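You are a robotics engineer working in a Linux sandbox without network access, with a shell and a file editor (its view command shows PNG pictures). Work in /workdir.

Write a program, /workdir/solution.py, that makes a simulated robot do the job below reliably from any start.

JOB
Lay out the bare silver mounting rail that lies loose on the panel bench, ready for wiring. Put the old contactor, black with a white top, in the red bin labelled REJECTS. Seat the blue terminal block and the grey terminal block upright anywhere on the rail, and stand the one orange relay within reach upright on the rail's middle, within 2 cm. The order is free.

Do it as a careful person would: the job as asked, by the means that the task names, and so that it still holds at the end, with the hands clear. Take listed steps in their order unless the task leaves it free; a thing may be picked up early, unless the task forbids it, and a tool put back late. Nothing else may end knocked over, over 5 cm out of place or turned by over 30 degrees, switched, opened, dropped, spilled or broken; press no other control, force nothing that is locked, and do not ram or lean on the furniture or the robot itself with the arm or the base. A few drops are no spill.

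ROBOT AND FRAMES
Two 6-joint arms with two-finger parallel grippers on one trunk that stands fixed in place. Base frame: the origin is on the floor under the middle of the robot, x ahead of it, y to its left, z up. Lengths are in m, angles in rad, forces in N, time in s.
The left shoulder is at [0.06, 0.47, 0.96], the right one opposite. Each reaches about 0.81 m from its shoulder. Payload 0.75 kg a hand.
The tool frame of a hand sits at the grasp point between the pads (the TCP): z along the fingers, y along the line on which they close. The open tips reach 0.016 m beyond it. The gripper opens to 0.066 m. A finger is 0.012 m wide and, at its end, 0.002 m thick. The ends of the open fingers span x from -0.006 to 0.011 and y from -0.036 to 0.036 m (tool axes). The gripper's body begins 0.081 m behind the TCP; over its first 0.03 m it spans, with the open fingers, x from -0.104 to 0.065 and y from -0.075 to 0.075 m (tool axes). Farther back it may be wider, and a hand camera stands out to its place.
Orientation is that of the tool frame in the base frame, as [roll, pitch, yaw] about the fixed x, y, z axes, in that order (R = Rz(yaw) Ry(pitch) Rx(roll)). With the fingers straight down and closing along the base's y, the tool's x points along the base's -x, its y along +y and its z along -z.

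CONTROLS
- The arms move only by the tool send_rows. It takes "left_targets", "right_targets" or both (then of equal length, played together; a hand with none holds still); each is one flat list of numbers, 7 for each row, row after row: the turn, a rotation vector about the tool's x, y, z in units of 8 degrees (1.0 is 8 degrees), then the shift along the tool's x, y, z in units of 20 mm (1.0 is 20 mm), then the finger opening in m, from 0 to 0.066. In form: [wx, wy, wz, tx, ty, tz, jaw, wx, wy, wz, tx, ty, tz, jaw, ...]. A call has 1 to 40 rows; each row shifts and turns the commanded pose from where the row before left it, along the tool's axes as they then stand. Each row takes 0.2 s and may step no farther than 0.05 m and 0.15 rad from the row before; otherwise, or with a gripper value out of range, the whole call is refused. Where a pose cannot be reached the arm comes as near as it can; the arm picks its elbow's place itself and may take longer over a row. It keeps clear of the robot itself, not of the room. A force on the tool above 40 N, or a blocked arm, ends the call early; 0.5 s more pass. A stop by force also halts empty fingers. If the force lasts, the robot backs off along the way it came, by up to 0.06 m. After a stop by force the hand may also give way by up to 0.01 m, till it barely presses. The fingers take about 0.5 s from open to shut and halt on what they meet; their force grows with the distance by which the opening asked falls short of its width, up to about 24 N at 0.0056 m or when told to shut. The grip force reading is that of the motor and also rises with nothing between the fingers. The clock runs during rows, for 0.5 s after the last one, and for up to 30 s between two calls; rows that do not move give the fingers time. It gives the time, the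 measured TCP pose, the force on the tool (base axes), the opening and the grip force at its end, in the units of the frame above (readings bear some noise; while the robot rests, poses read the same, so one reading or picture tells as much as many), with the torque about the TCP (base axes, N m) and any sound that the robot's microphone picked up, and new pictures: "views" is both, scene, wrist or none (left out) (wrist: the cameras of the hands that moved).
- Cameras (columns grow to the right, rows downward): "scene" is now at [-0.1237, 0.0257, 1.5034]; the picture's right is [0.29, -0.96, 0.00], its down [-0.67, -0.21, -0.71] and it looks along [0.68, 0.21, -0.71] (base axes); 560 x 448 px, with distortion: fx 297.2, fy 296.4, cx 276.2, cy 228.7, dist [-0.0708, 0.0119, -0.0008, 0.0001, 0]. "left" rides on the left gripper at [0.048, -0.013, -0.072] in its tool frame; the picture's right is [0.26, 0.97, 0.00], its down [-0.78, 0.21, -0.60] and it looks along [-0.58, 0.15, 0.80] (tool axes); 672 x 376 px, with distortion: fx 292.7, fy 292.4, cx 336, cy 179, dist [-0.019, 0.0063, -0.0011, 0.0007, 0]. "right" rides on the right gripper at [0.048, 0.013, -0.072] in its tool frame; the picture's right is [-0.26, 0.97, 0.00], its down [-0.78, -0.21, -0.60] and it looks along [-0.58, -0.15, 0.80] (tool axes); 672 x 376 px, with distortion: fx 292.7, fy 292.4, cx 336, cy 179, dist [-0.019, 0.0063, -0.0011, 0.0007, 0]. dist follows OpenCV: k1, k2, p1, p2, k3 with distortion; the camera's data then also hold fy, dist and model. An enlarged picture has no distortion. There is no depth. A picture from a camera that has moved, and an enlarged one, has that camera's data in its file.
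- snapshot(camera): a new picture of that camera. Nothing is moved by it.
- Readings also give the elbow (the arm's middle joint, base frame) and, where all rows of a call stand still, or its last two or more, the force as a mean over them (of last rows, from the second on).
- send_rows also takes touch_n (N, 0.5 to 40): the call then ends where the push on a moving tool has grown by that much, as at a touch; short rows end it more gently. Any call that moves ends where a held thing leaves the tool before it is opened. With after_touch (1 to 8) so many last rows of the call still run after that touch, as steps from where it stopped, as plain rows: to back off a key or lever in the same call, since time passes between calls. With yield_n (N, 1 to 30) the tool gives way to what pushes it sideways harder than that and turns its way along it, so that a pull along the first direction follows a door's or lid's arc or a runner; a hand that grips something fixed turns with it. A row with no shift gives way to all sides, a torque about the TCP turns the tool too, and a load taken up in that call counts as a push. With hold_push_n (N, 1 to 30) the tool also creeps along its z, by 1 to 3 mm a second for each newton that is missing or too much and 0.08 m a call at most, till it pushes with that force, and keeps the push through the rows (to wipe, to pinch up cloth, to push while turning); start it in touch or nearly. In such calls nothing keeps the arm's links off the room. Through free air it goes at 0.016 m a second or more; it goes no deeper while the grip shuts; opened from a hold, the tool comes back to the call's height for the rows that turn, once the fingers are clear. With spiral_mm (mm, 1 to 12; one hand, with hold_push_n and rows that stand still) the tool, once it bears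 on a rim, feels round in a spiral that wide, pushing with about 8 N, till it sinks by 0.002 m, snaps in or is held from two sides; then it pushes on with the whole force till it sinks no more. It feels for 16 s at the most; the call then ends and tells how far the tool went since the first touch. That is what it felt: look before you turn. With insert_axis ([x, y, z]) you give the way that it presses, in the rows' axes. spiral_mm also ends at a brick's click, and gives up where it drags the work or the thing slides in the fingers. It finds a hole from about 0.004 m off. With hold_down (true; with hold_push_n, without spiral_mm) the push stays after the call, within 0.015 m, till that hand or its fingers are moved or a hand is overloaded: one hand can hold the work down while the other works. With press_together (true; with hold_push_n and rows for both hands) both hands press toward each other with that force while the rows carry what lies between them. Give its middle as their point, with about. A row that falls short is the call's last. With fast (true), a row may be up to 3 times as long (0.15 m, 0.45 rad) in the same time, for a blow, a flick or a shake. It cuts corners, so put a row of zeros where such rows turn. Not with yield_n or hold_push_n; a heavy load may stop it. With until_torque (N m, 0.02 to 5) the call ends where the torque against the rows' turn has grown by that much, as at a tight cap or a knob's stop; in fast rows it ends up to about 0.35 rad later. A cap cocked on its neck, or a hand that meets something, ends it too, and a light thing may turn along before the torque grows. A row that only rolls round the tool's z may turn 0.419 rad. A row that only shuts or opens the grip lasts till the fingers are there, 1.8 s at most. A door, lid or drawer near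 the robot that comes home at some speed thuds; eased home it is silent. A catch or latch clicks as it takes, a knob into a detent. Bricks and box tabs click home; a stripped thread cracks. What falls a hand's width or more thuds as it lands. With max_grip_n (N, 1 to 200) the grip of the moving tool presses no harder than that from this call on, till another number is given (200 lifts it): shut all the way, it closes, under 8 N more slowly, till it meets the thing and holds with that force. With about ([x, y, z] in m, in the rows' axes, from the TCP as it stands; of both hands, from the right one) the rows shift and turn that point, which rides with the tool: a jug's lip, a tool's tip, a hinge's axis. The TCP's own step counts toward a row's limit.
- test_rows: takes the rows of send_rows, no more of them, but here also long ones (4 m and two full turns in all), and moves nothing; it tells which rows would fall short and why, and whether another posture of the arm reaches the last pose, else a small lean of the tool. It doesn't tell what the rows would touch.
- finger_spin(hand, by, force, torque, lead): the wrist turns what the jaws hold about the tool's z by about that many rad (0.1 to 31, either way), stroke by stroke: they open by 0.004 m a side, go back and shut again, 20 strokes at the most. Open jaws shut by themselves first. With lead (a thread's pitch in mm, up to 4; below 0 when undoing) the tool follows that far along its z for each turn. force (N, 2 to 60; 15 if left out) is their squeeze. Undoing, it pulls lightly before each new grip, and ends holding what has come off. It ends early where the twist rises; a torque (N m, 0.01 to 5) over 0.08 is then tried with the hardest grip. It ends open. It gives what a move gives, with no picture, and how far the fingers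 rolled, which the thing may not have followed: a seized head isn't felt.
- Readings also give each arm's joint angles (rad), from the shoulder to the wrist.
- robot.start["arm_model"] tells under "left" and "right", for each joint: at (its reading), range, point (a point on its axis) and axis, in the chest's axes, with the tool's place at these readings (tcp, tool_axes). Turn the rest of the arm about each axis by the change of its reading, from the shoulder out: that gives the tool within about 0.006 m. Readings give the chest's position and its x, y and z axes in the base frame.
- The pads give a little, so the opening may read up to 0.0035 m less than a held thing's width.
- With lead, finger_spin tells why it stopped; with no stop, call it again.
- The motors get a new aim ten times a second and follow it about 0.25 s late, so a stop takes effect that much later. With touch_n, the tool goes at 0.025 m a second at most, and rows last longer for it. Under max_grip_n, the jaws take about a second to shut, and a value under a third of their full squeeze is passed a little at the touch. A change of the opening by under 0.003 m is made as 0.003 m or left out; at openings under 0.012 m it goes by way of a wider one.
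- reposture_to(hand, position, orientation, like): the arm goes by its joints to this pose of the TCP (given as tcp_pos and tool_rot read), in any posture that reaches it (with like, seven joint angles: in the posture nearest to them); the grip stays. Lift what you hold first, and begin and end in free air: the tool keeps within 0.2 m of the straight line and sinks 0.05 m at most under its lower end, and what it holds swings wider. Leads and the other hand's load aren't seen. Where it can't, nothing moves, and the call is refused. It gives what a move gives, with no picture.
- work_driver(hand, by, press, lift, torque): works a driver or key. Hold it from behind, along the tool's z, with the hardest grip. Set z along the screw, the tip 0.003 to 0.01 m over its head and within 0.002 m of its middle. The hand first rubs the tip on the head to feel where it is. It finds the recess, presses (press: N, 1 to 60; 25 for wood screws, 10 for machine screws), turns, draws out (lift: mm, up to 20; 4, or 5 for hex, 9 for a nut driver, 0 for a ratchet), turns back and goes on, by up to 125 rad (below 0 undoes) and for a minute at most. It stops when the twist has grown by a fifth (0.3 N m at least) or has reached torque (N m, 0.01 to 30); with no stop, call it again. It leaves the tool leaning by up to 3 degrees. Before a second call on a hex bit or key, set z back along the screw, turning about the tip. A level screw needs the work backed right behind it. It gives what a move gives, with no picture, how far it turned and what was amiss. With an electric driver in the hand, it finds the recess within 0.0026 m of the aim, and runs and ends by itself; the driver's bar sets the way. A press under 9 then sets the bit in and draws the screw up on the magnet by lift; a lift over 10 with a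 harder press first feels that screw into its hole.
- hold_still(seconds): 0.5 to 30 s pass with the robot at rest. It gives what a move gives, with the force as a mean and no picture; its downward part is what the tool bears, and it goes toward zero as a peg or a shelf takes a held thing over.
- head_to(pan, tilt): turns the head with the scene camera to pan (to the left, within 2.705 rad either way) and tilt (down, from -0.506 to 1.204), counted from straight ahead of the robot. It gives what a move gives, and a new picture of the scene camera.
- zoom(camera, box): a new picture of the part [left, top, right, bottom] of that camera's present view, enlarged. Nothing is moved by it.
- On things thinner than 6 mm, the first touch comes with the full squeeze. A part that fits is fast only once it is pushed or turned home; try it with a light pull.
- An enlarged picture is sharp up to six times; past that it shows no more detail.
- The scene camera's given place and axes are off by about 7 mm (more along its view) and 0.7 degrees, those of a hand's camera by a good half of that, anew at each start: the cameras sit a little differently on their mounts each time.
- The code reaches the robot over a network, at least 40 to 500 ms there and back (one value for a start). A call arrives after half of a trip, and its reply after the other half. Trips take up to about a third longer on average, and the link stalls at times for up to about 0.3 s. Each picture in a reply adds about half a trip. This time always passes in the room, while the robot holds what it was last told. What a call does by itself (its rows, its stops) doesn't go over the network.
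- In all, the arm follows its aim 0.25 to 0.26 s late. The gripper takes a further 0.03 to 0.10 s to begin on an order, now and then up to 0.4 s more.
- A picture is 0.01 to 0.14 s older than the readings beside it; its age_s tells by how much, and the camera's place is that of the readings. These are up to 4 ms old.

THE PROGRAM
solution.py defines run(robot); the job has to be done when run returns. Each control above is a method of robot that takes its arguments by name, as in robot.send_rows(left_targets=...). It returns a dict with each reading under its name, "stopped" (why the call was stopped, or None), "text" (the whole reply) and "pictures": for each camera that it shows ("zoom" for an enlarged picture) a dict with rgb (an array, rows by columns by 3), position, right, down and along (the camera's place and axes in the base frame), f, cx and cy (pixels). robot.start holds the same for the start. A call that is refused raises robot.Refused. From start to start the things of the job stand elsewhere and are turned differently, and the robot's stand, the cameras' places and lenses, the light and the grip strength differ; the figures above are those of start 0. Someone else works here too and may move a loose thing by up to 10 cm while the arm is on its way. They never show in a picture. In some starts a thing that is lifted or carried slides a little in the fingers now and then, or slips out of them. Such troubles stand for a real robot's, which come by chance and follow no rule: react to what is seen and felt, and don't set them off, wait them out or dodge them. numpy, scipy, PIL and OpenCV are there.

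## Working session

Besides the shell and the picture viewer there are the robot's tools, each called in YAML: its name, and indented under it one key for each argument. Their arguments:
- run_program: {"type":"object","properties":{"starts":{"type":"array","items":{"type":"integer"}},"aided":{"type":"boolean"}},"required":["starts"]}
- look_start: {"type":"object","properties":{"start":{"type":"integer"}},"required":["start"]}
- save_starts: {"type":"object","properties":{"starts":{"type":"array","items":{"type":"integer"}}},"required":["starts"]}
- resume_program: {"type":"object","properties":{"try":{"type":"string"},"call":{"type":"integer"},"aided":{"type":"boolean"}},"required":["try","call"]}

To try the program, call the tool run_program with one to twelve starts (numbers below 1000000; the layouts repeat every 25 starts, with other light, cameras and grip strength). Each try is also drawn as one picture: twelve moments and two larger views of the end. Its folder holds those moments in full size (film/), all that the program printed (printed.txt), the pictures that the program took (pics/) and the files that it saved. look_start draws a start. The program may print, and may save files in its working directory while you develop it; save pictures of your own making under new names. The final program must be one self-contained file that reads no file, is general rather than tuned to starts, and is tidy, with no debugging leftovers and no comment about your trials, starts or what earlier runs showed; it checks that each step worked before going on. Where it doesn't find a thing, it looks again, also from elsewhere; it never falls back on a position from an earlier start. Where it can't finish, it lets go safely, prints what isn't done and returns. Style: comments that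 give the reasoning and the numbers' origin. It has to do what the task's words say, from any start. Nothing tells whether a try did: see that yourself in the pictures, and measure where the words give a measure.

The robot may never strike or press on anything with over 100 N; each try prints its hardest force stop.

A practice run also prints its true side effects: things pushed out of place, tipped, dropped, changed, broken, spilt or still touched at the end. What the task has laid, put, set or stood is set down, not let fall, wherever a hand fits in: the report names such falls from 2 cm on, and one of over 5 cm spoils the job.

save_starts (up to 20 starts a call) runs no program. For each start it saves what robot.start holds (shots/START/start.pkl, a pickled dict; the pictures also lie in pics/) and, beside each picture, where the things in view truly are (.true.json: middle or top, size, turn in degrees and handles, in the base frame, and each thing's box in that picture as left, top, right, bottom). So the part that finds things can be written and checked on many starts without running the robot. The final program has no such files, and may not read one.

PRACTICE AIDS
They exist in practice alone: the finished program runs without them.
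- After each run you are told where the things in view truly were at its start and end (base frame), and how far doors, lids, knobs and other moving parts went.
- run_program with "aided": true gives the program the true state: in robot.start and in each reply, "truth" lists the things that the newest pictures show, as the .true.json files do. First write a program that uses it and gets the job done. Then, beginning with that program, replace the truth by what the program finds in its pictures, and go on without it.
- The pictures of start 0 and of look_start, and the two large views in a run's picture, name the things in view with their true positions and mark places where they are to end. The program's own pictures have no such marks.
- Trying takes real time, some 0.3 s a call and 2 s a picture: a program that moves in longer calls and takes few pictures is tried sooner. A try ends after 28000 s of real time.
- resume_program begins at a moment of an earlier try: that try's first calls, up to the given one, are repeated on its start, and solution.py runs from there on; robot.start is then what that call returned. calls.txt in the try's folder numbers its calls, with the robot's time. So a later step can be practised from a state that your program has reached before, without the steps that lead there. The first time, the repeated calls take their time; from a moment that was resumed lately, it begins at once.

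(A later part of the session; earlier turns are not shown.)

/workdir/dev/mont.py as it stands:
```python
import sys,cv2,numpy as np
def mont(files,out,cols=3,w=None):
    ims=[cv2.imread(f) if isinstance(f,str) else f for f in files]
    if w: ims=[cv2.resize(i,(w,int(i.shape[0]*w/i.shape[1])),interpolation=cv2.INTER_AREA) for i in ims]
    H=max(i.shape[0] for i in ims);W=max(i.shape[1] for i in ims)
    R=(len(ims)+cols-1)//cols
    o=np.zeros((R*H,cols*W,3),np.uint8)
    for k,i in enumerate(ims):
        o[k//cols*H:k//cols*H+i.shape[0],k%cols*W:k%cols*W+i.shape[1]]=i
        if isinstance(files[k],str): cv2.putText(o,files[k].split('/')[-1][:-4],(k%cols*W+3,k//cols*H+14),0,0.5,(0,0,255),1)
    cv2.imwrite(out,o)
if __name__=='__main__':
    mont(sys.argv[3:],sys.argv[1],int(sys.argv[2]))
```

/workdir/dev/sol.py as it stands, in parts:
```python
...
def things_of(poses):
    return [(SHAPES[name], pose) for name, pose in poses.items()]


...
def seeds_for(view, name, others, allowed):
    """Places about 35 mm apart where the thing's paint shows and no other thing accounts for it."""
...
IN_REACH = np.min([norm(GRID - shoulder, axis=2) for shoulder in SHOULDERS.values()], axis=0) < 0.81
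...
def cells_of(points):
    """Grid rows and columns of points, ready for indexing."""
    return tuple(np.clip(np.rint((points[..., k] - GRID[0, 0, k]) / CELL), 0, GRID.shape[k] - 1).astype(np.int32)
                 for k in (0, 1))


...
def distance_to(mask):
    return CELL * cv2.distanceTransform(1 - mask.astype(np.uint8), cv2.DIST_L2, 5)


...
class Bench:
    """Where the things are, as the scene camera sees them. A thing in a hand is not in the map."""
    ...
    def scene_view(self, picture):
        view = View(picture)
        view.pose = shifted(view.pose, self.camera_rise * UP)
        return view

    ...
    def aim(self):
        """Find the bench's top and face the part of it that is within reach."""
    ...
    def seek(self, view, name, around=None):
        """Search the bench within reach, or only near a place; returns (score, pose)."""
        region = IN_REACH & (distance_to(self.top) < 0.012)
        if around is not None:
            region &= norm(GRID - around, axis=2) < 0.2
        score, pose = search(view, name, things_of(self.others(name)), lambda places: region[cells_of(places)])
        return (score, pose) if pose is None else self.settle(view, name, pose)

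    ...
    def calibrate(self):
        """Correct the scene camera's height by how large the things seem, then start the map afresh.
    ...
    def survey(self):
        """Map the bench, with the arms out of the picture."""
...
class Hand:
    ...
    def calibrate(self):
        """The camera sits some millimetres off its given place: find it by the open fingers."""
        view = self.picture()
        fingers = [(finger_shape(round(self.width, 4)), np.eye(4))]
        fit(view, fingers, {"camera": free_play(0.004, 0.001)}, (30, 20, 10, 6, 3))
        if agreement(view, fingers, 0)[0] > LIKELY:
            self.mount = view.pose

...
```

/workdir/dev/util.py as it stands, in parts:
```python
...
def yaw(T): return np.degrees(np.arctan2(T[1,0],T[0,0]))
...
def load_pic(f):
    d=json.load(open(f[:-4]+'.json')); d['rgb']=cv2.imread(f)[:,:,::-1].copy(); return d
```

```bash
cd /workdir; cat src/5_plan.py src/6_job.py
```

```text
# ---------------------------------------------------------------- planning
# A cost of about 1 is a slight drawback; inf rules a choice out.

PAD_X = 0.003            # the pads' middle, along the tool's x
FINGER_ROOM = 0.024      # the fingers open this much wider than the thing
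HOPELESS = 60            # stands in for inf where a later move may yet open a way
BY_WAY_COST = 14         # for setting a thing down on the way and taking it anew
MAX_LEAN = 66 * DEG      # of the fingers, from straight down; the camera's clearance often allows less

# tool: its pose in the thing's frame. skew: how far the closing fingers are to turn the thing first.
Grasp = namedtuple("Grasp", "tool width cost skew", defaults=(0, 0))

# Where a part can be gripped: the axis along which the fingers close, the point between them, the
# width there, and a cost. A block's ends leave only 5 mm of room a side; its top and shoulders
# give a little more reach. The contactor hangs best from high up, unless it lies on its side.
# A grip from top to foot only serves to fetch a fallen part nearer or to turn it about.
BLOCK_GRIPS = [(1, (0, 0, 0.025), 0.016, 0), (0, (0, 0, 0.016), 0.056, 5), (1, (0, 0, 0.034), 0.016, 2),
               (1, (0.015, 0, 0.029), 0.016, 4), (1, (-0.015, 0, 0.029), 0.016, 4), (2, (0, 0, 0.022), 0.0437, 8)]
GRIPS = {
    "blue block": BLOCK_GRIPS, "grey block": BLOCK_GRIPS,
    "relay": [(axis, (0, 0, height), 0.035, cost) for axis in (0, 1) for height, cost in ((0.03, 0), (0.04, 2))]
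    + [(2, (0, 0, 0.027), 0.0542, 8)],
    "contactor": [(0, (0, 0, 0.058), 0.044, 0), (1, (0, 0, 0.066), 0.041, 3), (0, (0, 0, 0.038), 0.044, 1)],
}


@lru_cache(maxsize=None)
def grasps_for(name):
    """Each grip from all round its axis, and with the pads' middle or (costlier) their very tips."""
    grasps = []
    for axis, point, width, cost in GRIPS[name]:
        # Only something thin turns readily between closing fingers.
        skews = (0, 15, -15, 30, -30) if width < 0.02 and point[0] == 0 else (0,)
        across = pose_of(point, (turn(np.pi / 2 * UP), UPRIGHT, ON_Y)[axis])        # its y lies along the axis
        for heading in (0, np.pi):
            for tilt in np.arange(-180, 180, 7.5) * DEG:
                for depth, extra in ((0.006, 0), (0.010, 2), (0.014, 8)):
                    tool = across @ pose_of(axes=tool_axes(heading, tilt)) @ pose_of((-PAD_X, 0, -depth))
                    grasps += [Grasp(tool, width, cost + extra + abs(skew) / 4, skew * DEG) for skew in skews]
    return grasps


def tool_at(pose, grasp):
    """The tool's pose for taking a thing that stands at pose."""
    return pose_of(pose[:3, 3], turn(grasp.skew * UP) @ pose[:3, :3]) @ grasp.tool


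def opening_for(grasp):
    return min(grasp.width + FINGER_ROOM + 0.03 * abs(grasp.skew), OPEN)


def crowding(gap, least, ample):
    return np.where(gap < least, np.inf, 8 * ramp(gap, ample, least) ** 2)


def station_costs(hand, name, poses, grasps, obstacles, taking=False):
    """The cost of having the thing in each grasp (columns) at each of its poses (rows)."""
    if taking:
        tools = np.array([tool_at(pose, grasp) for pose in poses for grasp in grasps])
    else:
        tools = (poses[:, None] @ np.array([grasp.tool for grasp in grasps])).reshape(-1, 4, 4)
    station, which = np.divmod(np.arange(len(tools)), len(grasps))
    costs = np.full(len(tools), np.inf)
    live = np.flatnonzero((lean_of(tools @ pose_of(axes=FINGERS_DOWN)) < MAX_LEAN) & (np.abs(tools[:, 2, 1]) < 0.35))
    if not len(live):
        return costs.reshape(len(poses), -1)
    tools = tools[live]
    # The arm must also reach the pose from which it comes down: into the bin, from over its wall.
    levels = carry(poses, SHAPES[name].corners)[station[live], :, 2].min(1)
    in_bin = np.abs(levels - BENCH_Z - BIN_FLOOR) < 0.001
    above = backed(tools, 0.015)
    above[:, 2, 3] += np.where(in_bin, 0.075, 0.02)
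    reach = np.maximum(norm(hand.wrist_of(tools), axis=1), norm(hand.wrist_of(above), axis=1))
    roll, bend, spin = np.abs(hand.wrist_angles(tools))
    high = tools.copy()
    high[:, 2, 3] = HIGH
    awkward = (bend < 0.35) | (roll > 1.6) | (spin > 2.7) | ~hand.wrist_allows(hand.within_reach(high))
    middles = carry(poses, SHAPES[name].middle[None])[station[live], 0]
    strain = 9 * ramp(reach, 0.53, FULL_REACH) ** 2
    if name in SAG:
        # A load adds to the stretched arm's friction. It is only ever lowered in the bin, but lifted elsewhere.
        strain = 2 * strain + 40 * ramp(reach, LOADED_REACH - 0.01, LOADED_REACH + 0.03) ** 2 * ~in_bin
    cost = (np.where(reach > FULL_REACH, np.inf, strain)
            + np.where(awkward, np.inf, 0.5 * spin)
            + 3 * (lean_of(tools @ pose_of(axes=FINGERS_DOWN)) / MAX_LEAN) ** 2
            + 60 * norm((middles - carry(tools, [(PAD_X, 0, 0.006)])[:, 0])[:, :2], axis=1))    # it would swing
    openings = np.array([opening_for(grasp) for grasp in grasps])[which[live]]
    for opening in np.unique(openings):
        chosen = np.flatnonzero((openings == opening) & np.isfinite(cost))
        for part in np.array_split(chosen, len(chosen) // 1000 + 1) if len(chosen) else ():
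            fingers, body = np.min([hand_gaps(backed(tools[part], back), opening, obstacles)
                                    for back in (0, 0.02, 0.04)], axis=0)
            cost[part] += crowding(fingers, 0.003, 0.018) + crowding(body, 0.002, 0.03)
    costs[live] = cost
    return costs.reshape(len(poses), -1)


def room_costs(name, poses, obstacles, least, ample):
    """The cost of how near the thing itself comes to others at each pose."""
    points = carry(poses, SHAPES[name].frame)
    return crowding(obstacles.gap(points, above=points[..., 2].min() + 0.003).min(1), least, ample)


def goals_for(name, bench, axes, obstacles):
    """The poses in which the job wants a thing (now lying with these axes), and their costs."""
    if name == "contactor":
        rests = [(UPRIGHT, 0)] + ([(axes, 4)] if axes[2, 2] < 0.5 else [])
        choices = [
            (resting(name, turn(yaw * UP) @ rest, x, y, BIN_FLOOR), cost)
            for rest, cost in rests for yaw in np.arange(0, 360, 15) * DEG
            for x in np.linspace(-0.032, 0.032, 5) for y in np.linspace(-0.04, 0.04, 5)]
    elif name == "relay":
        choices = [(pose_of(RAIL_TOP * UP, turn(quarter * np.pi / 2 * UP)), 0) for quarter in range(4)]
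    else:
        # Blocks stand across the rail, as they are wired, between the relay's place and an end. The
        # innermost and outermost places are for when both have to share one half.
        choices = [
            (pose_of((side * along, 0, RAIL_TOP), turn(facing * np.pi / 2 * UP)), cost)
            for along, cost in ((0.044, 7), (0.05, 4), (0.06, 1), (0.07, 0), (0.078, 1.5), (0.082, 3))
            for side in (1, -1) for facing in (1, -1)]
    poses = bench.poses[BASES[name]] @ np.array([pose for pose, _ in choices])
    costs = np.array([cost for _, cost in choices]) + room_costs(name, poses, obstacles, 0.008, 0.025)
    return poses[np.isfinite(costs)], costs[np.isfinite(costs)]


def spots_for(name, bench, axes, obstacles):
    """Poses on free mat, well in from the bench's edge, and their costs.

    A fallen thing may also stay on its side, and an upended one may be laid on any side.
    """
    free = (distance_to(~bench.top) > 0.05) & IN_REACH & (obstacles.gap(GRID) > 0.045)
    sides = [axes] if abs(axes[2, 2]) < 0.5 else [ON_Y, ON_Y.T, ON_X, ON_X.T] if axes[2, 2] < 0 else []
    rests = [(UPRIGHT, 0)] + [(side, 10) for side in sides]
    choices = [(resting(name, turn(yaw * UP) @ rest, x, y), cost) for x, y, _ in GRID[::12, ::12][free[::12, ::12]]
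               for rest, cost in rests for yaw in np.arange(0, 360, 20) * DEG]
    if not choices:
        return np.zeros((0, 4, 4)), np.zeros(0)
    poses = np.array([pose for pose, _ in choices])
    costs = np.array([cost for _, cost in choices]) + room_costs(name, poses, obstacles, 0.02, 0.05)
    return poses[np.isfinite(costs)], costs[np.isfinite(costs)]


Move = namedtuple("Move", "cost hand grasp goal base")     # base: the bin or rail, None for a spot


class Planner:
    """Chooses how to move one thing from where it is: straight to a goal, or to a spot on the way."""

    def __init__(self, name, pose, bench, hands):
        self.name, self.pose, self.bench, self.hands = name, pose, bench, hands
        self.obstacles = bench.obstacles(without=name)
        self.grasps = grasps_for(name)
        # From a spot the cheap grasps are enough, though a block that lies flat takes the very fingertips.
        self.plain = [grasp for grasp in self.grasps if not grasp.skew and (grasp.cost <= 7 or lean_of(pose) > 0.5)]
        self.plain_costs = np.array([grasp.cost for grasp in self.plain])
        self.goals = goals_for(name, bench, levelled(pose), self.obstacles)
        if name in BLOCKS and len(self.goals[0]) and not any(bench.is_done(block) for block in BLOCKS):
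            self.leave_room()

    def costs(self, hand, poses, grasps, taking=False):
        return station_costs(hand, self.name, poses, grasps, self.obstacles, taking)

    def leave_room(self):
        """The first block pays extra for a goal that leaves the second only places at the limit of reach."""
        goals, costs = self.goals
        ends = costs + np.min([(self.costs(hand, goals, self.plain) + self.plain_costs).min(1) for hand in self.hands], 0)
        # With their middles 36 mm apart, the blocks have 20 mm between them.
        left = np.where(norm(goals[:, None, :3, 3] - goals[:, :3, 3], axis=2) > 0.036, ends, np.inf).min(1)
        extra = np.clip(left - 12, 0, HOPELESS)
        self.goals = goals, costs + extra - extra.min()

    def best_of(self, starts, poses, pose_costs, base=None):
        """The cheapest move to one of the poses; starts lists (hand, grasps, their costs so far)."""
        best = Move(np.inf, None, None, None, None)
        ways = 4 * norm((poses - self.pose)[:, :2, 3], axis=1)
        for hand, grasps, so_far in starts:
            if len(grasps) and len(poses):
                total = self.costs(hand, poses, grasps) + so_far + (pose_costs + ways)[:, None]
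                row, column = np.unravel_index(total.argmin(), total.shape)
                if total[row, column] < best.cost:
                    best = Move(total[row, column], hand, grasps[column], poses[row], base)
        return best

    def onward_costs(self, spots):
        """For each spot, the cost of the best way from there to a goal."""
        goals, goal_costs = self.goals
        # With no such way, it is still some gain to stand upright, or nearer to the goal.
        onward = (HOPELESS * (1 + (lean_of(spots) > 0.5))
                  + 40 * norm((spots - self.bench.poses[BASES[self.name]])[:, :2, 3], axis=1))
        if not len(goals):
            return onward
        tools = np.array([grasp.tool for grasp in self.plain])
        ups, rests = np.unique(np.round(spots[:, 2, :3], 2) + 0.0, axis=0, return_inverse=True)
        for hand in self.hands:
            ends = (self.costs(hand, goals, self.plain) + goal_costs[:, None]).min(0) + self.plain_costs
            for rest, up in enumerate(ups):
                # A thing that lies needs a grasp that suits both before and after it is stood up. If
                # that grasp serves no goal, the thing is stood up on one more spot.
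                leans = np.arccos(np.clip(-tools[:, :3, 2] @ np.array([up, UP]).T, -1, 1)).max(1)
                after = ends if up[2] > 0.5 else np.minimum(ends, 2 * BY_WAY_COST + 10 * leans)
                good = np.flatnonzero((leans < MAX_LEAN) & (np.abs(tools[:, :3, 1] @ up) < 0.35) & np.isfinite(after))
                good, here = good[np.argsort(after[good])[:12 if up[2] > 0.5 else 40]], rests.ravel() == rest
                if len(good):
                    from_spots = self.costs(hand, spots[here], [self.plain[k] for k in good])
                    onward[here] = np.minimum(onward[here], (from_spots + after[good]).min(1))
        return onward

    @staticmethod
    def cheapest(starts):
        """The starts with their first 60 grasps, which mostly do and keep a search short."""
        return [(hand, grasps[:60], costs[:60]) for hand, grasps, costs in starts]

    def direct(self, starts):
        """The best move straight to a goal. A block in a tight place may need a grasp that is dear to take."""
        return self.best_of(starts if self.name in BLOCKS else self.cheapest(starts), *self.goals, BASES[self.name])

    def choose(self, starts):
        direct = self.direct(starts)
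        if direct.cost < BY_WAY_COST + 8:
            return direct
        spots, costs = spots_for(self.name, self.bench, levelled(self.pose), self.obstacles)
        if not len(spots):
            return direct
        by_way = self.best_of(self.cheapest(starts), spots, costs + BY_WAY_COST + self.onward_costs(spots))
        return by_way if by_way.cost < direct.cost else direct

    def takes(self, failed=()):
        """For each hand, its grasps, best first, and their costs; tool poses like those that failed cost more."""
        starts = []
        for hand in self.hands:
            costs = self.costs(hand, self.pose[None], self.grasps, taking=True)[0]
            for k in np.flatnonzero(np.isfinite(costs)):
                costs[k] += self.grasps[k].cost + 3 * sum(
                    angle_between(tool_at(self.pose, self.grasps[k]), tool) < 25 * DEG for tool in failed)
            good = [k for k in np.argsort(costs) if np.isfinite(costs[k])]
            starts.append((hand, [self.grasps[k] for k in good], costs[good]))
        return starts

    def from_bench(self, failed=()):
        """The best move with any hand and grasp."""
        return self.choose(self.takes(failed))

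    def in_hand(self, hand):
        """The best move for a thing as the hand now holds it."""
        return self.choose([(hand, [Grasp(inv(hand.grip), hand.width)], np.zeros(1))])

    def estimate(self):
        """A quick guess, with no search for spots, of the whole cost and of where the thing ends."""
        starts = self.takes()
        direct = self.direct(starts)
        if direct.cost < BY_WAY_COST + 8:
            return direct.cost, direct.goal
        last = self.best_of([(hand, self.plain, self.plain_costs) for hand in self.hands], *self.goals)
        if not last.hand:
            return 2 * HOPELESS, self.pose
        by_way = min(costs.min(initial=HOPELESS) for _, _, costs in starts) + BY_WAY_COST + 4 + last.cost
        return (direct.cost, direct.goal) if direct.cost < by_way else (by_way, last.goal)


def best_order(names, bench, hands):
    """The order that costs least in all: a thing may be in another's way both before and after its move."""
    best = {frozenset(): (0, [], bench.poses)}          # for each set of things done: cost, order and map
    for _ in names:
        before, best = best, {}
        for done, (so_far, order, poses) in before.items():
            imagined = copy(bench)
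            imagined.poses = poses
            for name in [name for name in names if name not in done]:
                cost, goal = Planner(name, poses[name], imagined, hands).estimate()
                # Of orders that cost about the same, one that comes earlier is kept.
                if so_far + cost + 0.5 < best.get(done | {name}, [np.inf])[0]:
                    best[done | {name}] = so_far + cost, order + [name], {**poses, name: goal}
    return best[frozenset(names)][1]


# ---------------------------------------------------------------- the job

MOST_MOVES = 7           # of one thing, which takes one or two; the rest is for mishaps
MOST_SEARCHES = 3        # with the hands, for things that the survey misses
HOVER = 0.012            # the last look before setting down is from this high
PRESS = 0.003            # aimed this far past a touch, the soft arm bears on it with about 1 N
OVER_ALL = 0.11          # above the bench: over the tallest thing, wherever that may have been put


class Job:
    def __init__(self, robot):
        self.bench = Bench(robot)
        self.hands = [Hand(robot, side, self.bench) for side in SHOULDERS]
        self.failed = {name: [] for name in BASES}       # the tool poses of takes that went wrong
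        self.moves_left = dict.fromkeys(BASES, MOST_MOVES)

    def planner(self, name, pose):
        return Planner(name, pose, self.bench, self.hands)

    def size_up(self, name, hand):
        """The first look at a thing; returns whether it shows.

        The scene camera can mistake how a small part lies. So where it matches poorly, it is sought
        afresh in the hand's picture, which is sharper and from another side.
        """
        strict = not self.failed[name]
        try:
            return hand.look(name, far=True, strict=strict, least=SURE)
        except Trouble:
            mapped = self.bench.poses.pop(name)
        try:
            view = hand.look(far=True)
            score, pose = self.bench.seek(view, name, mapped[:3, 3]) if view else (0, None)
        finally:
            self.bench.poses[name] = mapped
        if score > SURE and apart(name, pose, mapped) > 0.01:
            self.bench.poses[name], self.bench.seen_close = pose, name
            raise Trouble(f"the {name} is not as it seemed")
        return hand.look(name, far=True, strict=strict)

    def take(self, name, hand, grasp):
        """Close in on a thing in three steps, looking after each, and grip it."""
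        planned = norm(hand.wrist_of(tool_at(self.bench.poses[name], grasp)))
        reach = max(planned + 0.004, LOADED_REACH + 0.008) if name in SAG else FULL_REACH

        def target():
            tool = tool_at(self.bench.poses[name], grasp)
            if norm(hand.within_reach(tool, reach) - tool) > 0.004:
                raise Trouble(f"the {name} is farther than it seemed")
            return tool

        hand.opening = opening_for(grasp)
        # Drawn back and toward the camera's side, the hand has the thing in the picture's middle.
        hand.come_out(hand.lifted_clear(target() @ pose_of((0.025, 0, -0.09)), 0.04))
        if not self.size_up(name, hand):
            raise Trouble(f"the {name} does not show in the hand's camera")
        hand.travel(backed(target(), 0.045))
        hand.look(name)
        hand.home_in(backed(target(), 0.03), 0.003)
        hand.look(name)
        for _ in range(3):
            hand.home_in(target(), 0.0025)
            hand.look(name)
            if hand.is_at(target(), 0.0035):
                break
        hand.set_fingers(0)
        # The pads give, so the opening reads up to 3.5 mm less than the width.
        if not -0.005 < hand.width - grasp.width < 0.003:
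            hand.set_fingers(opening_for(grasp))
            raise Trouble(f"the fingers did not close squarely on the {name}")
        hand.hold(name, inv(grasp.tool))
        del self.bench.poses[name]

    def set_down(self, hand, move, strict=False):
        """Bring the held thing over its goal, line it up by sight and lower it till it bears."""
        name, planned_grip = hand.held, hand.grip
        relative = inv(self.bench.poses[move.base]) @ move.goal if move.base else move.goal

        def target(height):
            goal = self.bench.poses[move.base] @ relative if move.base else relative
            if angle_between(hand.grip, planned_grip) > 8 * DEG and np.isinf(station_costs(
                    hand, name, goal[None], [Grasp(inv(hand.grip), hand.width)], self.bench.obstacles())).all():
                raise Trouble(f"the {name} has slid too far in the fingers")
            return shifted(goal @ inv(hand.grip), height * UP)

        # The bin is first seen from over its 69 mm walls and short of it: from there on, the shoulder only sinks.
        far = hand.within_reach(target(0.1), LOADED_REACH) if move.base == "bin" else backed(target(0), 0.05)
        hand.travel(hand.vantage(far, move.base))
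        seen = hand.look(move.base, far=True, strict=strict)
        hand.travel(target(2 * HOVER))
        seen = hand.look(move.base, far=not seen) or seen
        if move.base and not seen:
            raise Trouble(f"the {move.base} does not show in the hand's camera")
        if move.base == "bin" and norm((hand.pose - target(2 * HOVER))[:3, 3]) < 0.03:
            # Once within the walls, any place will do.
            return self.lower(hand, lambda height: self.grounded(hand, hand.pose, height), "bin")
        # The relay is no wider than the rail, so 5 mm aside it would miss one of the flanges.
        aside = 0.003 if name == "relay" and move.base else 0.006
        slack = np.array([aside, aside, 0.006])
        for _ in range(4):
            hand.home_in(target(HOVER), 0.75 * slack)
            hand.look(move.base)
            if hand.is_at(target(HOVER), slack):
                self.lower(hand, target, move.base)
                if not move.base or abs(carry(inv(self.bench.poses[move.base]), (hand.pose @ hand.grip)[:3, 3])[1]
                                        - relative[1, 3]) < aside:
                    return
        raise Trouble(f"the {name} could not be lined up")

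    def lower(self, hand, target, base):
        """Lower the held thing till it bears; target(height) is the tool's pose that much above.

        The joints' friction drowns so light a touch in the force reading. So the thing is down when
        the camera shows no gap, or when the hand twice fails to follow.
        """
        halts, gap = 0, HOVER
        for _ in range(10):
            aim = target(min(gap, 0) - PRESS * (1 + halts))
            hand.go(aim, step=0.004, touching=True)
            halts = halts + 1 if (hand.pose - aim)[2, 3] > PRESS * (0.7 + halts) else 0
            seen = hand.look(None if base == "bin" else base)        # from within, little of the bin shows
            gap = (hand.pose - target(0))[2, 3]
            if (seen and base and gap < 0.002) or halts == 2:
                break
        if base and gap > (HOVER if base == "bin" else 0.006):
            raise Trouble(f"the {hand.held} does not go down")

    def grounded(self, hand, tool, height):
        """A tool pose, moved up or down till the held thing is this high over what lies beneath it."""
        pose = tool @ hand.grip
        return shifted(tool, (self.bench.level_under(hand.held, pose) - lowest_of(hand.held, pose) + height) * UP)

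    @persistent
    def step_back(self, hand, taken_at):
        """Carry the held thing high over where it was taken, and see what has changed on the bench."""
        here, there = (self.grounded(hand, end, OVER_ALL)[2, 3] for end in (hand.pose, taken_at))
        hand.go(hand.lifted(here), hand.raised(taken_at, there, LOADED_REACH))
        self.bench.glance()

    def put_back(self, hand, taken_at):
        """Lower the held thing where it was taken, with the hand as it was then: that the arm surely reaches."""
        try:
            hand.travel(self.grounded(hand, taken_at, HOVER))
        except Trouble as trouble:
            print(f"Lowering the {hand.held} right here, as {trouble}.")
            taken_at = pose_of(hand.pose[:3, 3], levelled(hand.pose @ hand.grip) @ hand.grip[:3, :3].T)
        persistent(self.lower)(hand, lambda height: self.grounded(hand, taken_at, height), None)

    def deliver(self, hand, origin):
        """Lift the gripped thing and set it down, planning anew after each trouble; failing that, put it back."""
        taken_at = hand.pose
        for attempt in range(5):
            try:
                if attempt:
                    self.step_back(hand, taken_at)
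                else:
                    hand.withdraw()
                hand.find_grip(hand.picture())
                move = self.planner(hand.held, origin).in_hand(hand)
                if not move.hand:
                    break
                return self.set_down(hand, move, strict=not attempt)
            except Trouble as trouble:
                print(f"Trying again, as {trouble}.")
        self.put_back(hand, taken_at)

    def let_go(self, hand):
        """Open the fingers, and note where the thing should now be for the survey to check."""
        name, pose = hand.held, hand.pose @ hand.grip
        hand.hold(None)
        place = middle_of(name, pose)[:2]
        self.bench.poses[name] = resting(name, levelled(pose), *place, self.bench.level_under(name, pose))
        hand.set_fingers(min(hand.width + FINGER_ROOM, OPEN))

    def move(self, name, move):
        hand, origin = move.hand, self.bench.poses[name]
        self.moves_left[name] -= 1
        try:
            self.take(name, hand, move.grasp)
            self.deliver(hand, origin)
        except (Trouble, Slipped) as trouble:
            print(f"Looking again, as {trouble}.")
            self.failed[name].append(tool_at(origin, move.grasp))
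        if hand.held:
            self.let_go(hand)
        hand.withdraw()
        hand.park()

    def look_around(self):
        """Seek what the survey has missed: with the head turned aside, then with each hand from above."""
        bench = self.bench
        for aside in (0.4, -0.4, 0):
            bench.turn_head(bench.pan + aside)
            bench.update(bench.overview(), bench.missing(), least=SURE)
        for hand in self.hands:
            way = GRID[bench.top & IN_REACH].mean(0) - hand.shoulder
            place = (*(hand.shoulder + 0.4 * way / norm(way))[:2], HIGH)         # an easy reach
            for aside in np.array([-75, 0, 75]) * DEG:
                if bench.missing():
                    hand.come_out(pose_of(place, tool_axes(np.arctan2(way[1], way[0]) + aside, 0)))
                    view = hand.look(far=True)
                    if view:
                        bench.update(view, bench.missing(), least=SURE)
            hand.park()

    def next_move(self):
        poses = self.bench.poses
        names = [name for name, base in BASES.items()
                 if name in poses and base in poses and self.moves_left[name] and not self.bench.is_done(name)]
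        for name in best_order(names, self.bench, self.hands):
            move = self.planner(name, poses[name]).from_bench(self.failed[name])
            if move.hand:
                return name, move
        return None, None

    def do(self):
        for hand in self.hands:
            hand.park()
            hand.calibrate()
        self.bench.calibrate()
        searches = 0
        while True:
            self.bench.survey()
            if self.bench.missing() and searches < MOST_SEARCHES:
                searches += 1
                self.look_around()
            name, move = self.next_move()
            if not name:
                break
            self.move(name, move)

    def report(self):
        undone = [name for name in BASES if not self.bench.is_done(name)]
        for name in self.bench.missing():
            print(f"The {name} was not found.")
        for name in undone:
            print(f"Not done: the {name} is not {'in' if BASES[name] == 'bin' else 'on'} the {BASES[name]}.")
        if not undone:
            print("Done: the contactor is in the bin, and the relay and both blocks stand on the rail.")


def run(robot):
    job = Job(robot)
    try:
        job.do()
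    except (Trouble, robot.Refused) as trouble:
        print(f"Giving up, as {trouble}.")
    job.report()
```

```bash
cd /workdir; cat dev/t24.py; echo ------; cat dev/t29.py; echo -----; cat dev/t30.py; echo ----; cat dev/util.py; ls runs/029_start301/ runs/029_start301/pics | head -80
```

```text
from util import *
for d in sorted(glob.glob('../runs/026_start*/')+glob.glob('../runs/017_start*/'))[int(sys.argv[1])::2]:
    poses,top,cl=pickle.load(open(d+'map001.pkl','rb'))
    z=load_pic(sorted(glob.glob(d+'pics/*_zoom.png'))[0]); sc=[load_pic(f) for f in sorted(glob.glob(d+'pics/*_scene.png')) if int(f.split('/')[-1][:3])<int(sorted(glob.glob(d+'pics/*_zoom.png'))[0].split('/')[-1][:3])][-1]
    class R:
        start={'head pan, tilt':[0,0]}
        def head_to(**k): return {'pictures':{'scene':sc}}
        def zoom(**k): return {'pictures':{'zoom':z}}
    t=time.time(); b=Bench(R); b.calibrate(); t1=time.time()-t; s=b.survey()
    print(d[8:-1],f'{b.camera_rise*1e3:+5.1f} {t1:.0f}s',' '.join(f"{n[:4]} {s[n]:.2f}"+(f"/{norm((b.poses[n]-poses[n])[:3,3])*1e3:.0f}/{np.degrees(angle_between(b.poses[n],poses[n])):.0f}" if n in b.poses and n in poses else '/--') for n in s),flush=True)
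------
from util import *
d='../runs/027_start232/'
poses,top,cl=pickle.load(open(d+'map058.pkl','rb')); rise=float([l for l in open(d+'dev.txt') if l.startswith('scene rise')][0].split()[2])/1e3
for f in sorted(glob.glob(d+'pics/*_zoom.png'))[4:]:
    b=Bench(type('R',(),{'start':{'head pan, tilt':[0,0]}})); b.top=top; b.camera_rise=rise; b.poses=dict(poses); v=b.scene_view(load_pic(f))
    k=b.settle(v,'grey block',poses['grey block'],known=True)[0]; s=b.update(v,['grey block']); print(f[-12:],round(k,2),s,b.poses['grey block'][:2,3]*1e3)
-----
from t_plan import *
# layout 16 with the whole map shifted (camera and arm errors): does the plan get through?
def play(b,hands):
    o='';left=dict.fromkeys(BASES,4)
    while True:
        names=[n for n in BASES if not b.is_done(n) and left[n]]
        m=None
        for n in best_order(names,b,hands):
            m=Planner(n,b.poses[n],b,hands).from_bench()
            if m.hand: break
        if not m or not m.hand: break
        left[n]-=1; G=m.goal@m.grasp.tool
        o+=f' | {n[:3]} {m.hand.side[0]}{m.cost:.0f} w{m.grasp.width*1e3:.0f} r{1e3*norm(m.hand.wrist_of(G)):.0f}'+('*' if not m.base else f' @{1e3*(inv(b.poses["rail"])@m.goal)[0,3]:.0f}' if m.base=='rail' else '')
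        b.poses[n]=m.goal
    return sum(b.is_done(n) for n in BASES),o
for a in sys.argv[2:]:
    b,hands=setup(int(sys.argv[1])); d=np.array([*map(float,a.split(',')),0])/1e3
    b.poses['contactor']=resting('contactor',UPRIGHT,*b.poses['bin'][:2,3],BENCH_Z+BIN_FLOOR)
    b.poses['grey block']=resting('grey block',turn(0.4*UP),0.424,-0.028)
    b.poses={n:shifted(p,d) for n,p in b.poses.items()}
    print(a,*play(b,hands),flush=True)
----
import sys,pickle,glob,time,json; sys.path.insert(0,'/workdir/dev')
from sol import *
from mont import mont
np.set_printoptions(precision=1,suppress=True,linewidth=170)
def truth_poses(tr):
    out={};bl=[]
    for t in tr:
        c=t.get('centre',t.get('top')); n=t['name']
        if n not in('contactor','terminal block','mounting rail','relay','rejects bin','picking bin'): continue
        T=pose_of((c[0],c[1],BENCH_Z),turn((0,0,np.radians(t['yaw']))))
        if n=='terminal block': bl.append(T)
        else: out[{'mounting rail':'rail','rejects bin':'bin','picking bin':'bin'}.get(n,n)]=T
    if len(bl)==2: out['blue block'],out['grey block']=bl
    return out
def draw(view,things,scale=1):
    im=cv2.resize(np.clip(view.rgb[:,:,::-1],0,255).astype(np.uint8),None,fx=scale,fy=scale,interpolation=cv2.INTER_CUBIC)
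    for k in range(len(things)):
        o=outline(view,things,k)
        if o is None: continue
        t,ok=find_edges(view,o,3)
        for uv,g,tt in zip(o.pixels,ok,t):
            p=((uv+0.5)*scale-0.5).round().astype(int)
            cv2.circle(im,tuple(int(v) for v in p),1,(0,255,255) if g and abs(tt)<1.5 else (255,0,255),-1)
    return im
def yaw(T): return np.degrees(np.arctan2(T[1,0],T[0,0]))
def replay(f):
    (state,poses,focus,k),pic,reply=pickle.load(open(f,'rb'))
    pic=dict(pic); pic['rgb']=cv2.imdecode(pic['rgb'],1)
    class R:
        start={'head pan, tilt':[0,0]}
        def send_rows(**k): return {**reply,'pictures':{state['side']:pic}}
    b=Bench(R); b.poses=poses
    h=Hand.__new__(Hand); vars(h).update(state); h.robot=R; h.bench=b
    def picture():
        h.note(reply); h.v=View(pic,close=True); h.v.pose=h.mount; return h.v
    h.picture=picture
    return h,focus,k
def shown(h):
    T=h.v.pose@inv(h.mount)
    return things_of(h.bench.poses)+[(finger_shape(round(h.width,4)),T)]+([(SHAPES[h.held],T@h.grip)] if h.held else [])
def load_pic(f):
    d=json.load(open(f[:-4]+'.json')); d['rgb']=cv2.imread(f)[:,:,::-1].copy(); return d
runs/029_start301/:
calls.txt
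film
film.png
pics
printed.txt
solution.py

runs/029_start301/pics:
000_left.json
000_left.png
000_right.json
000_right.png
000_scene.json
000_scene.png
008_left.json
008_left.png
013_right.json
013_right.png
014_scene.json
014_scene.png
015_scene.json
015_scene.png
016_zoom.json
016_zoom.png
017_scene.json
017_scene.png
018_scene.json
018_scene.png
019_zoom.json
019_zoom.png
023_right.json
023_right.png
024_right.json
024_right.png
025_right.json
025_right.png
030_zoom.json
030_zoom.png
031_zoom.json
031_zoom.png
033_scene.json
033_scene.png
034_zoom.json
034_zoom.png
035_scene.json
035_scene.png
036_zoom.json
036_zoom.png
037_scene.json
037_scene.png
038_zoom.json
038_zoom.png
042_left.json
042_left.png
045_left.json
045_left.png
048_left.json
048_left.png
052_right.json
052_right.png
055_right.json
055_right.png
058_right.json
058_right.png
066_right.json
066_right.png
069_right.json
069_right.png
071_right.json
071_right.png
075_right.json
075_right.png
078_right.json
078_right.png
082_right.json
082_right.png
084_right.json
084_right.png
086_right.json
```

View /workdir/runs/029_start301/pics/030_zoom.png

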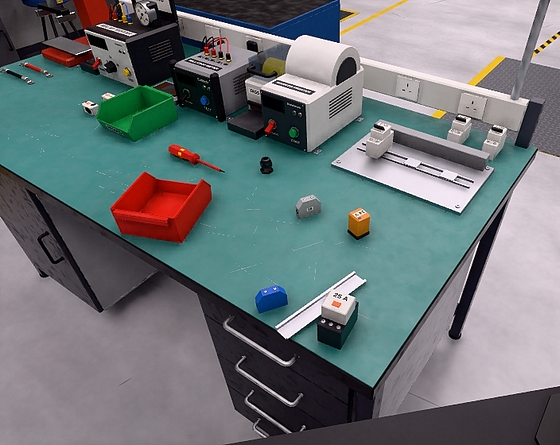

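```bash
cd /workdir; cat > dev/t31.py <<'E'
from util import *
d='../runs/029_start301/pics/'
class R:
    start={'head pan, tilt':[0,0]}
    sc=load_pic(d+'015_scene.png'); z=load_pic(d+'016_zoom.png')
    def head_to(**k): return {'pictures':{'scene':R.sc}}
    def zoom(**k): return {'pictures':{'zoom':R.z}}
b=Bench(R); b.calibrate(); R.sc=load_pic(d+'018_scene.png'); R.z=load_pic(d+'019_zoom.png'); b.aim(); print(b.survey(), b.camera_rise)
pickle.dump((b.poses,b.top,b.clutter,b.camera_rise),open('m301.pkl','wb'))
for n,p in b.poses.items(): print(n,p[:3,3]*1e3,yaw(p))
v=b.scene_view(load_pic(d+'030_zoom.png'))
others=things_of(b.others('contactor'))
region = IN_REACH & (distance_to(b.top) < 0.012)
seeds=seeds_for(v,'contactor',others,lambda pl: region[cells_of(pl)])
print([s[:2]*1e3 for s in seeds])
print(b.seek(v,'contactor'))
E
cd dev; OMP_NUM_THREADS=1 python t31.py
```

```text
{'bin': np.float64(1.0), 'blue block': np.float64(1.0), 'contactor': np.float64(0.9375), 'relay': np.float64(1.0), 'rail': np.float64(0.9937888198757764), 'grey block': np.float64(0.9411764705882353)} -0.0024644172137553433
bin [716.2 211.7 860. ] 67.44380206739196
blue block [408.4  -1.1 860. ] 102.67863283167445
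contactor [ 370.  -194.5  860. ] 56.87410445205203
relay [ 582.3 -204.8  860. ] 27.35126528837593
rail [394.3 -94.6 860. ] 123.42464342433848
grey block [ 666.5 -106.4  860. ] 103.81056571813384
[array([ 586.3, -405.6]), array([ 649.1, -400.7]), array([ 682.4, -332.3]), array([ 721.6, -267.8]), array([ 679.5, -471.3]), array([ 748.3, -399.6]), array([ 788. , -259.8]), array([ 620.1, -359.2]), array([ 753.7, -542.4]), array([ 620.1, -464.7]), array([ 786.9, -359.7]), array([ 713.2, -432.9]), array([ 759.9, -221.3]), array([ 825. , -441.2]), array([ 823.2, -302.8]), array([ 820. , -641.7]), array([ 747.7, -309. ]), array([ 818.7, -505.8]), array([ 787.5, -587.9]), array([ 657.3, -510.9]), array([ 709.2, -369.3]), array([ 780.7, -480.1]), array([ 677.6, -294.4]), array([ 348. , -131.6]), array([ 850.9, -543.3]), array([ 815.1, -231.8]), array([ 849.4, -407. ]), array([ 694.5, -538.8]), array([ 644.1, -327.1]), array([ 572.3, -204.2]), array([ 582.1, -438.5]), array([ 829.2, -342.8]), array([ 656.9, -435.2]), array([ 750.1, -583.1]), array([ 785.1, -195.5]), array([ 550.2, -410.7]), array([ 745.6, -502.6]), array([ 743.5, -353.1]), array([ 789.7, -700.7]), array([ 833.4, -600.8])]
(np.float64(0.46153846153846156), array([[-0.7, -0.7, -0. ,  0.3],
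       [ 0.7, -0.7, -0. , -0.1],
       [-0. , -0. ,  1. ,  0.9],
       [ 0. ,  0. ,  0. ,  1. ]]))
```

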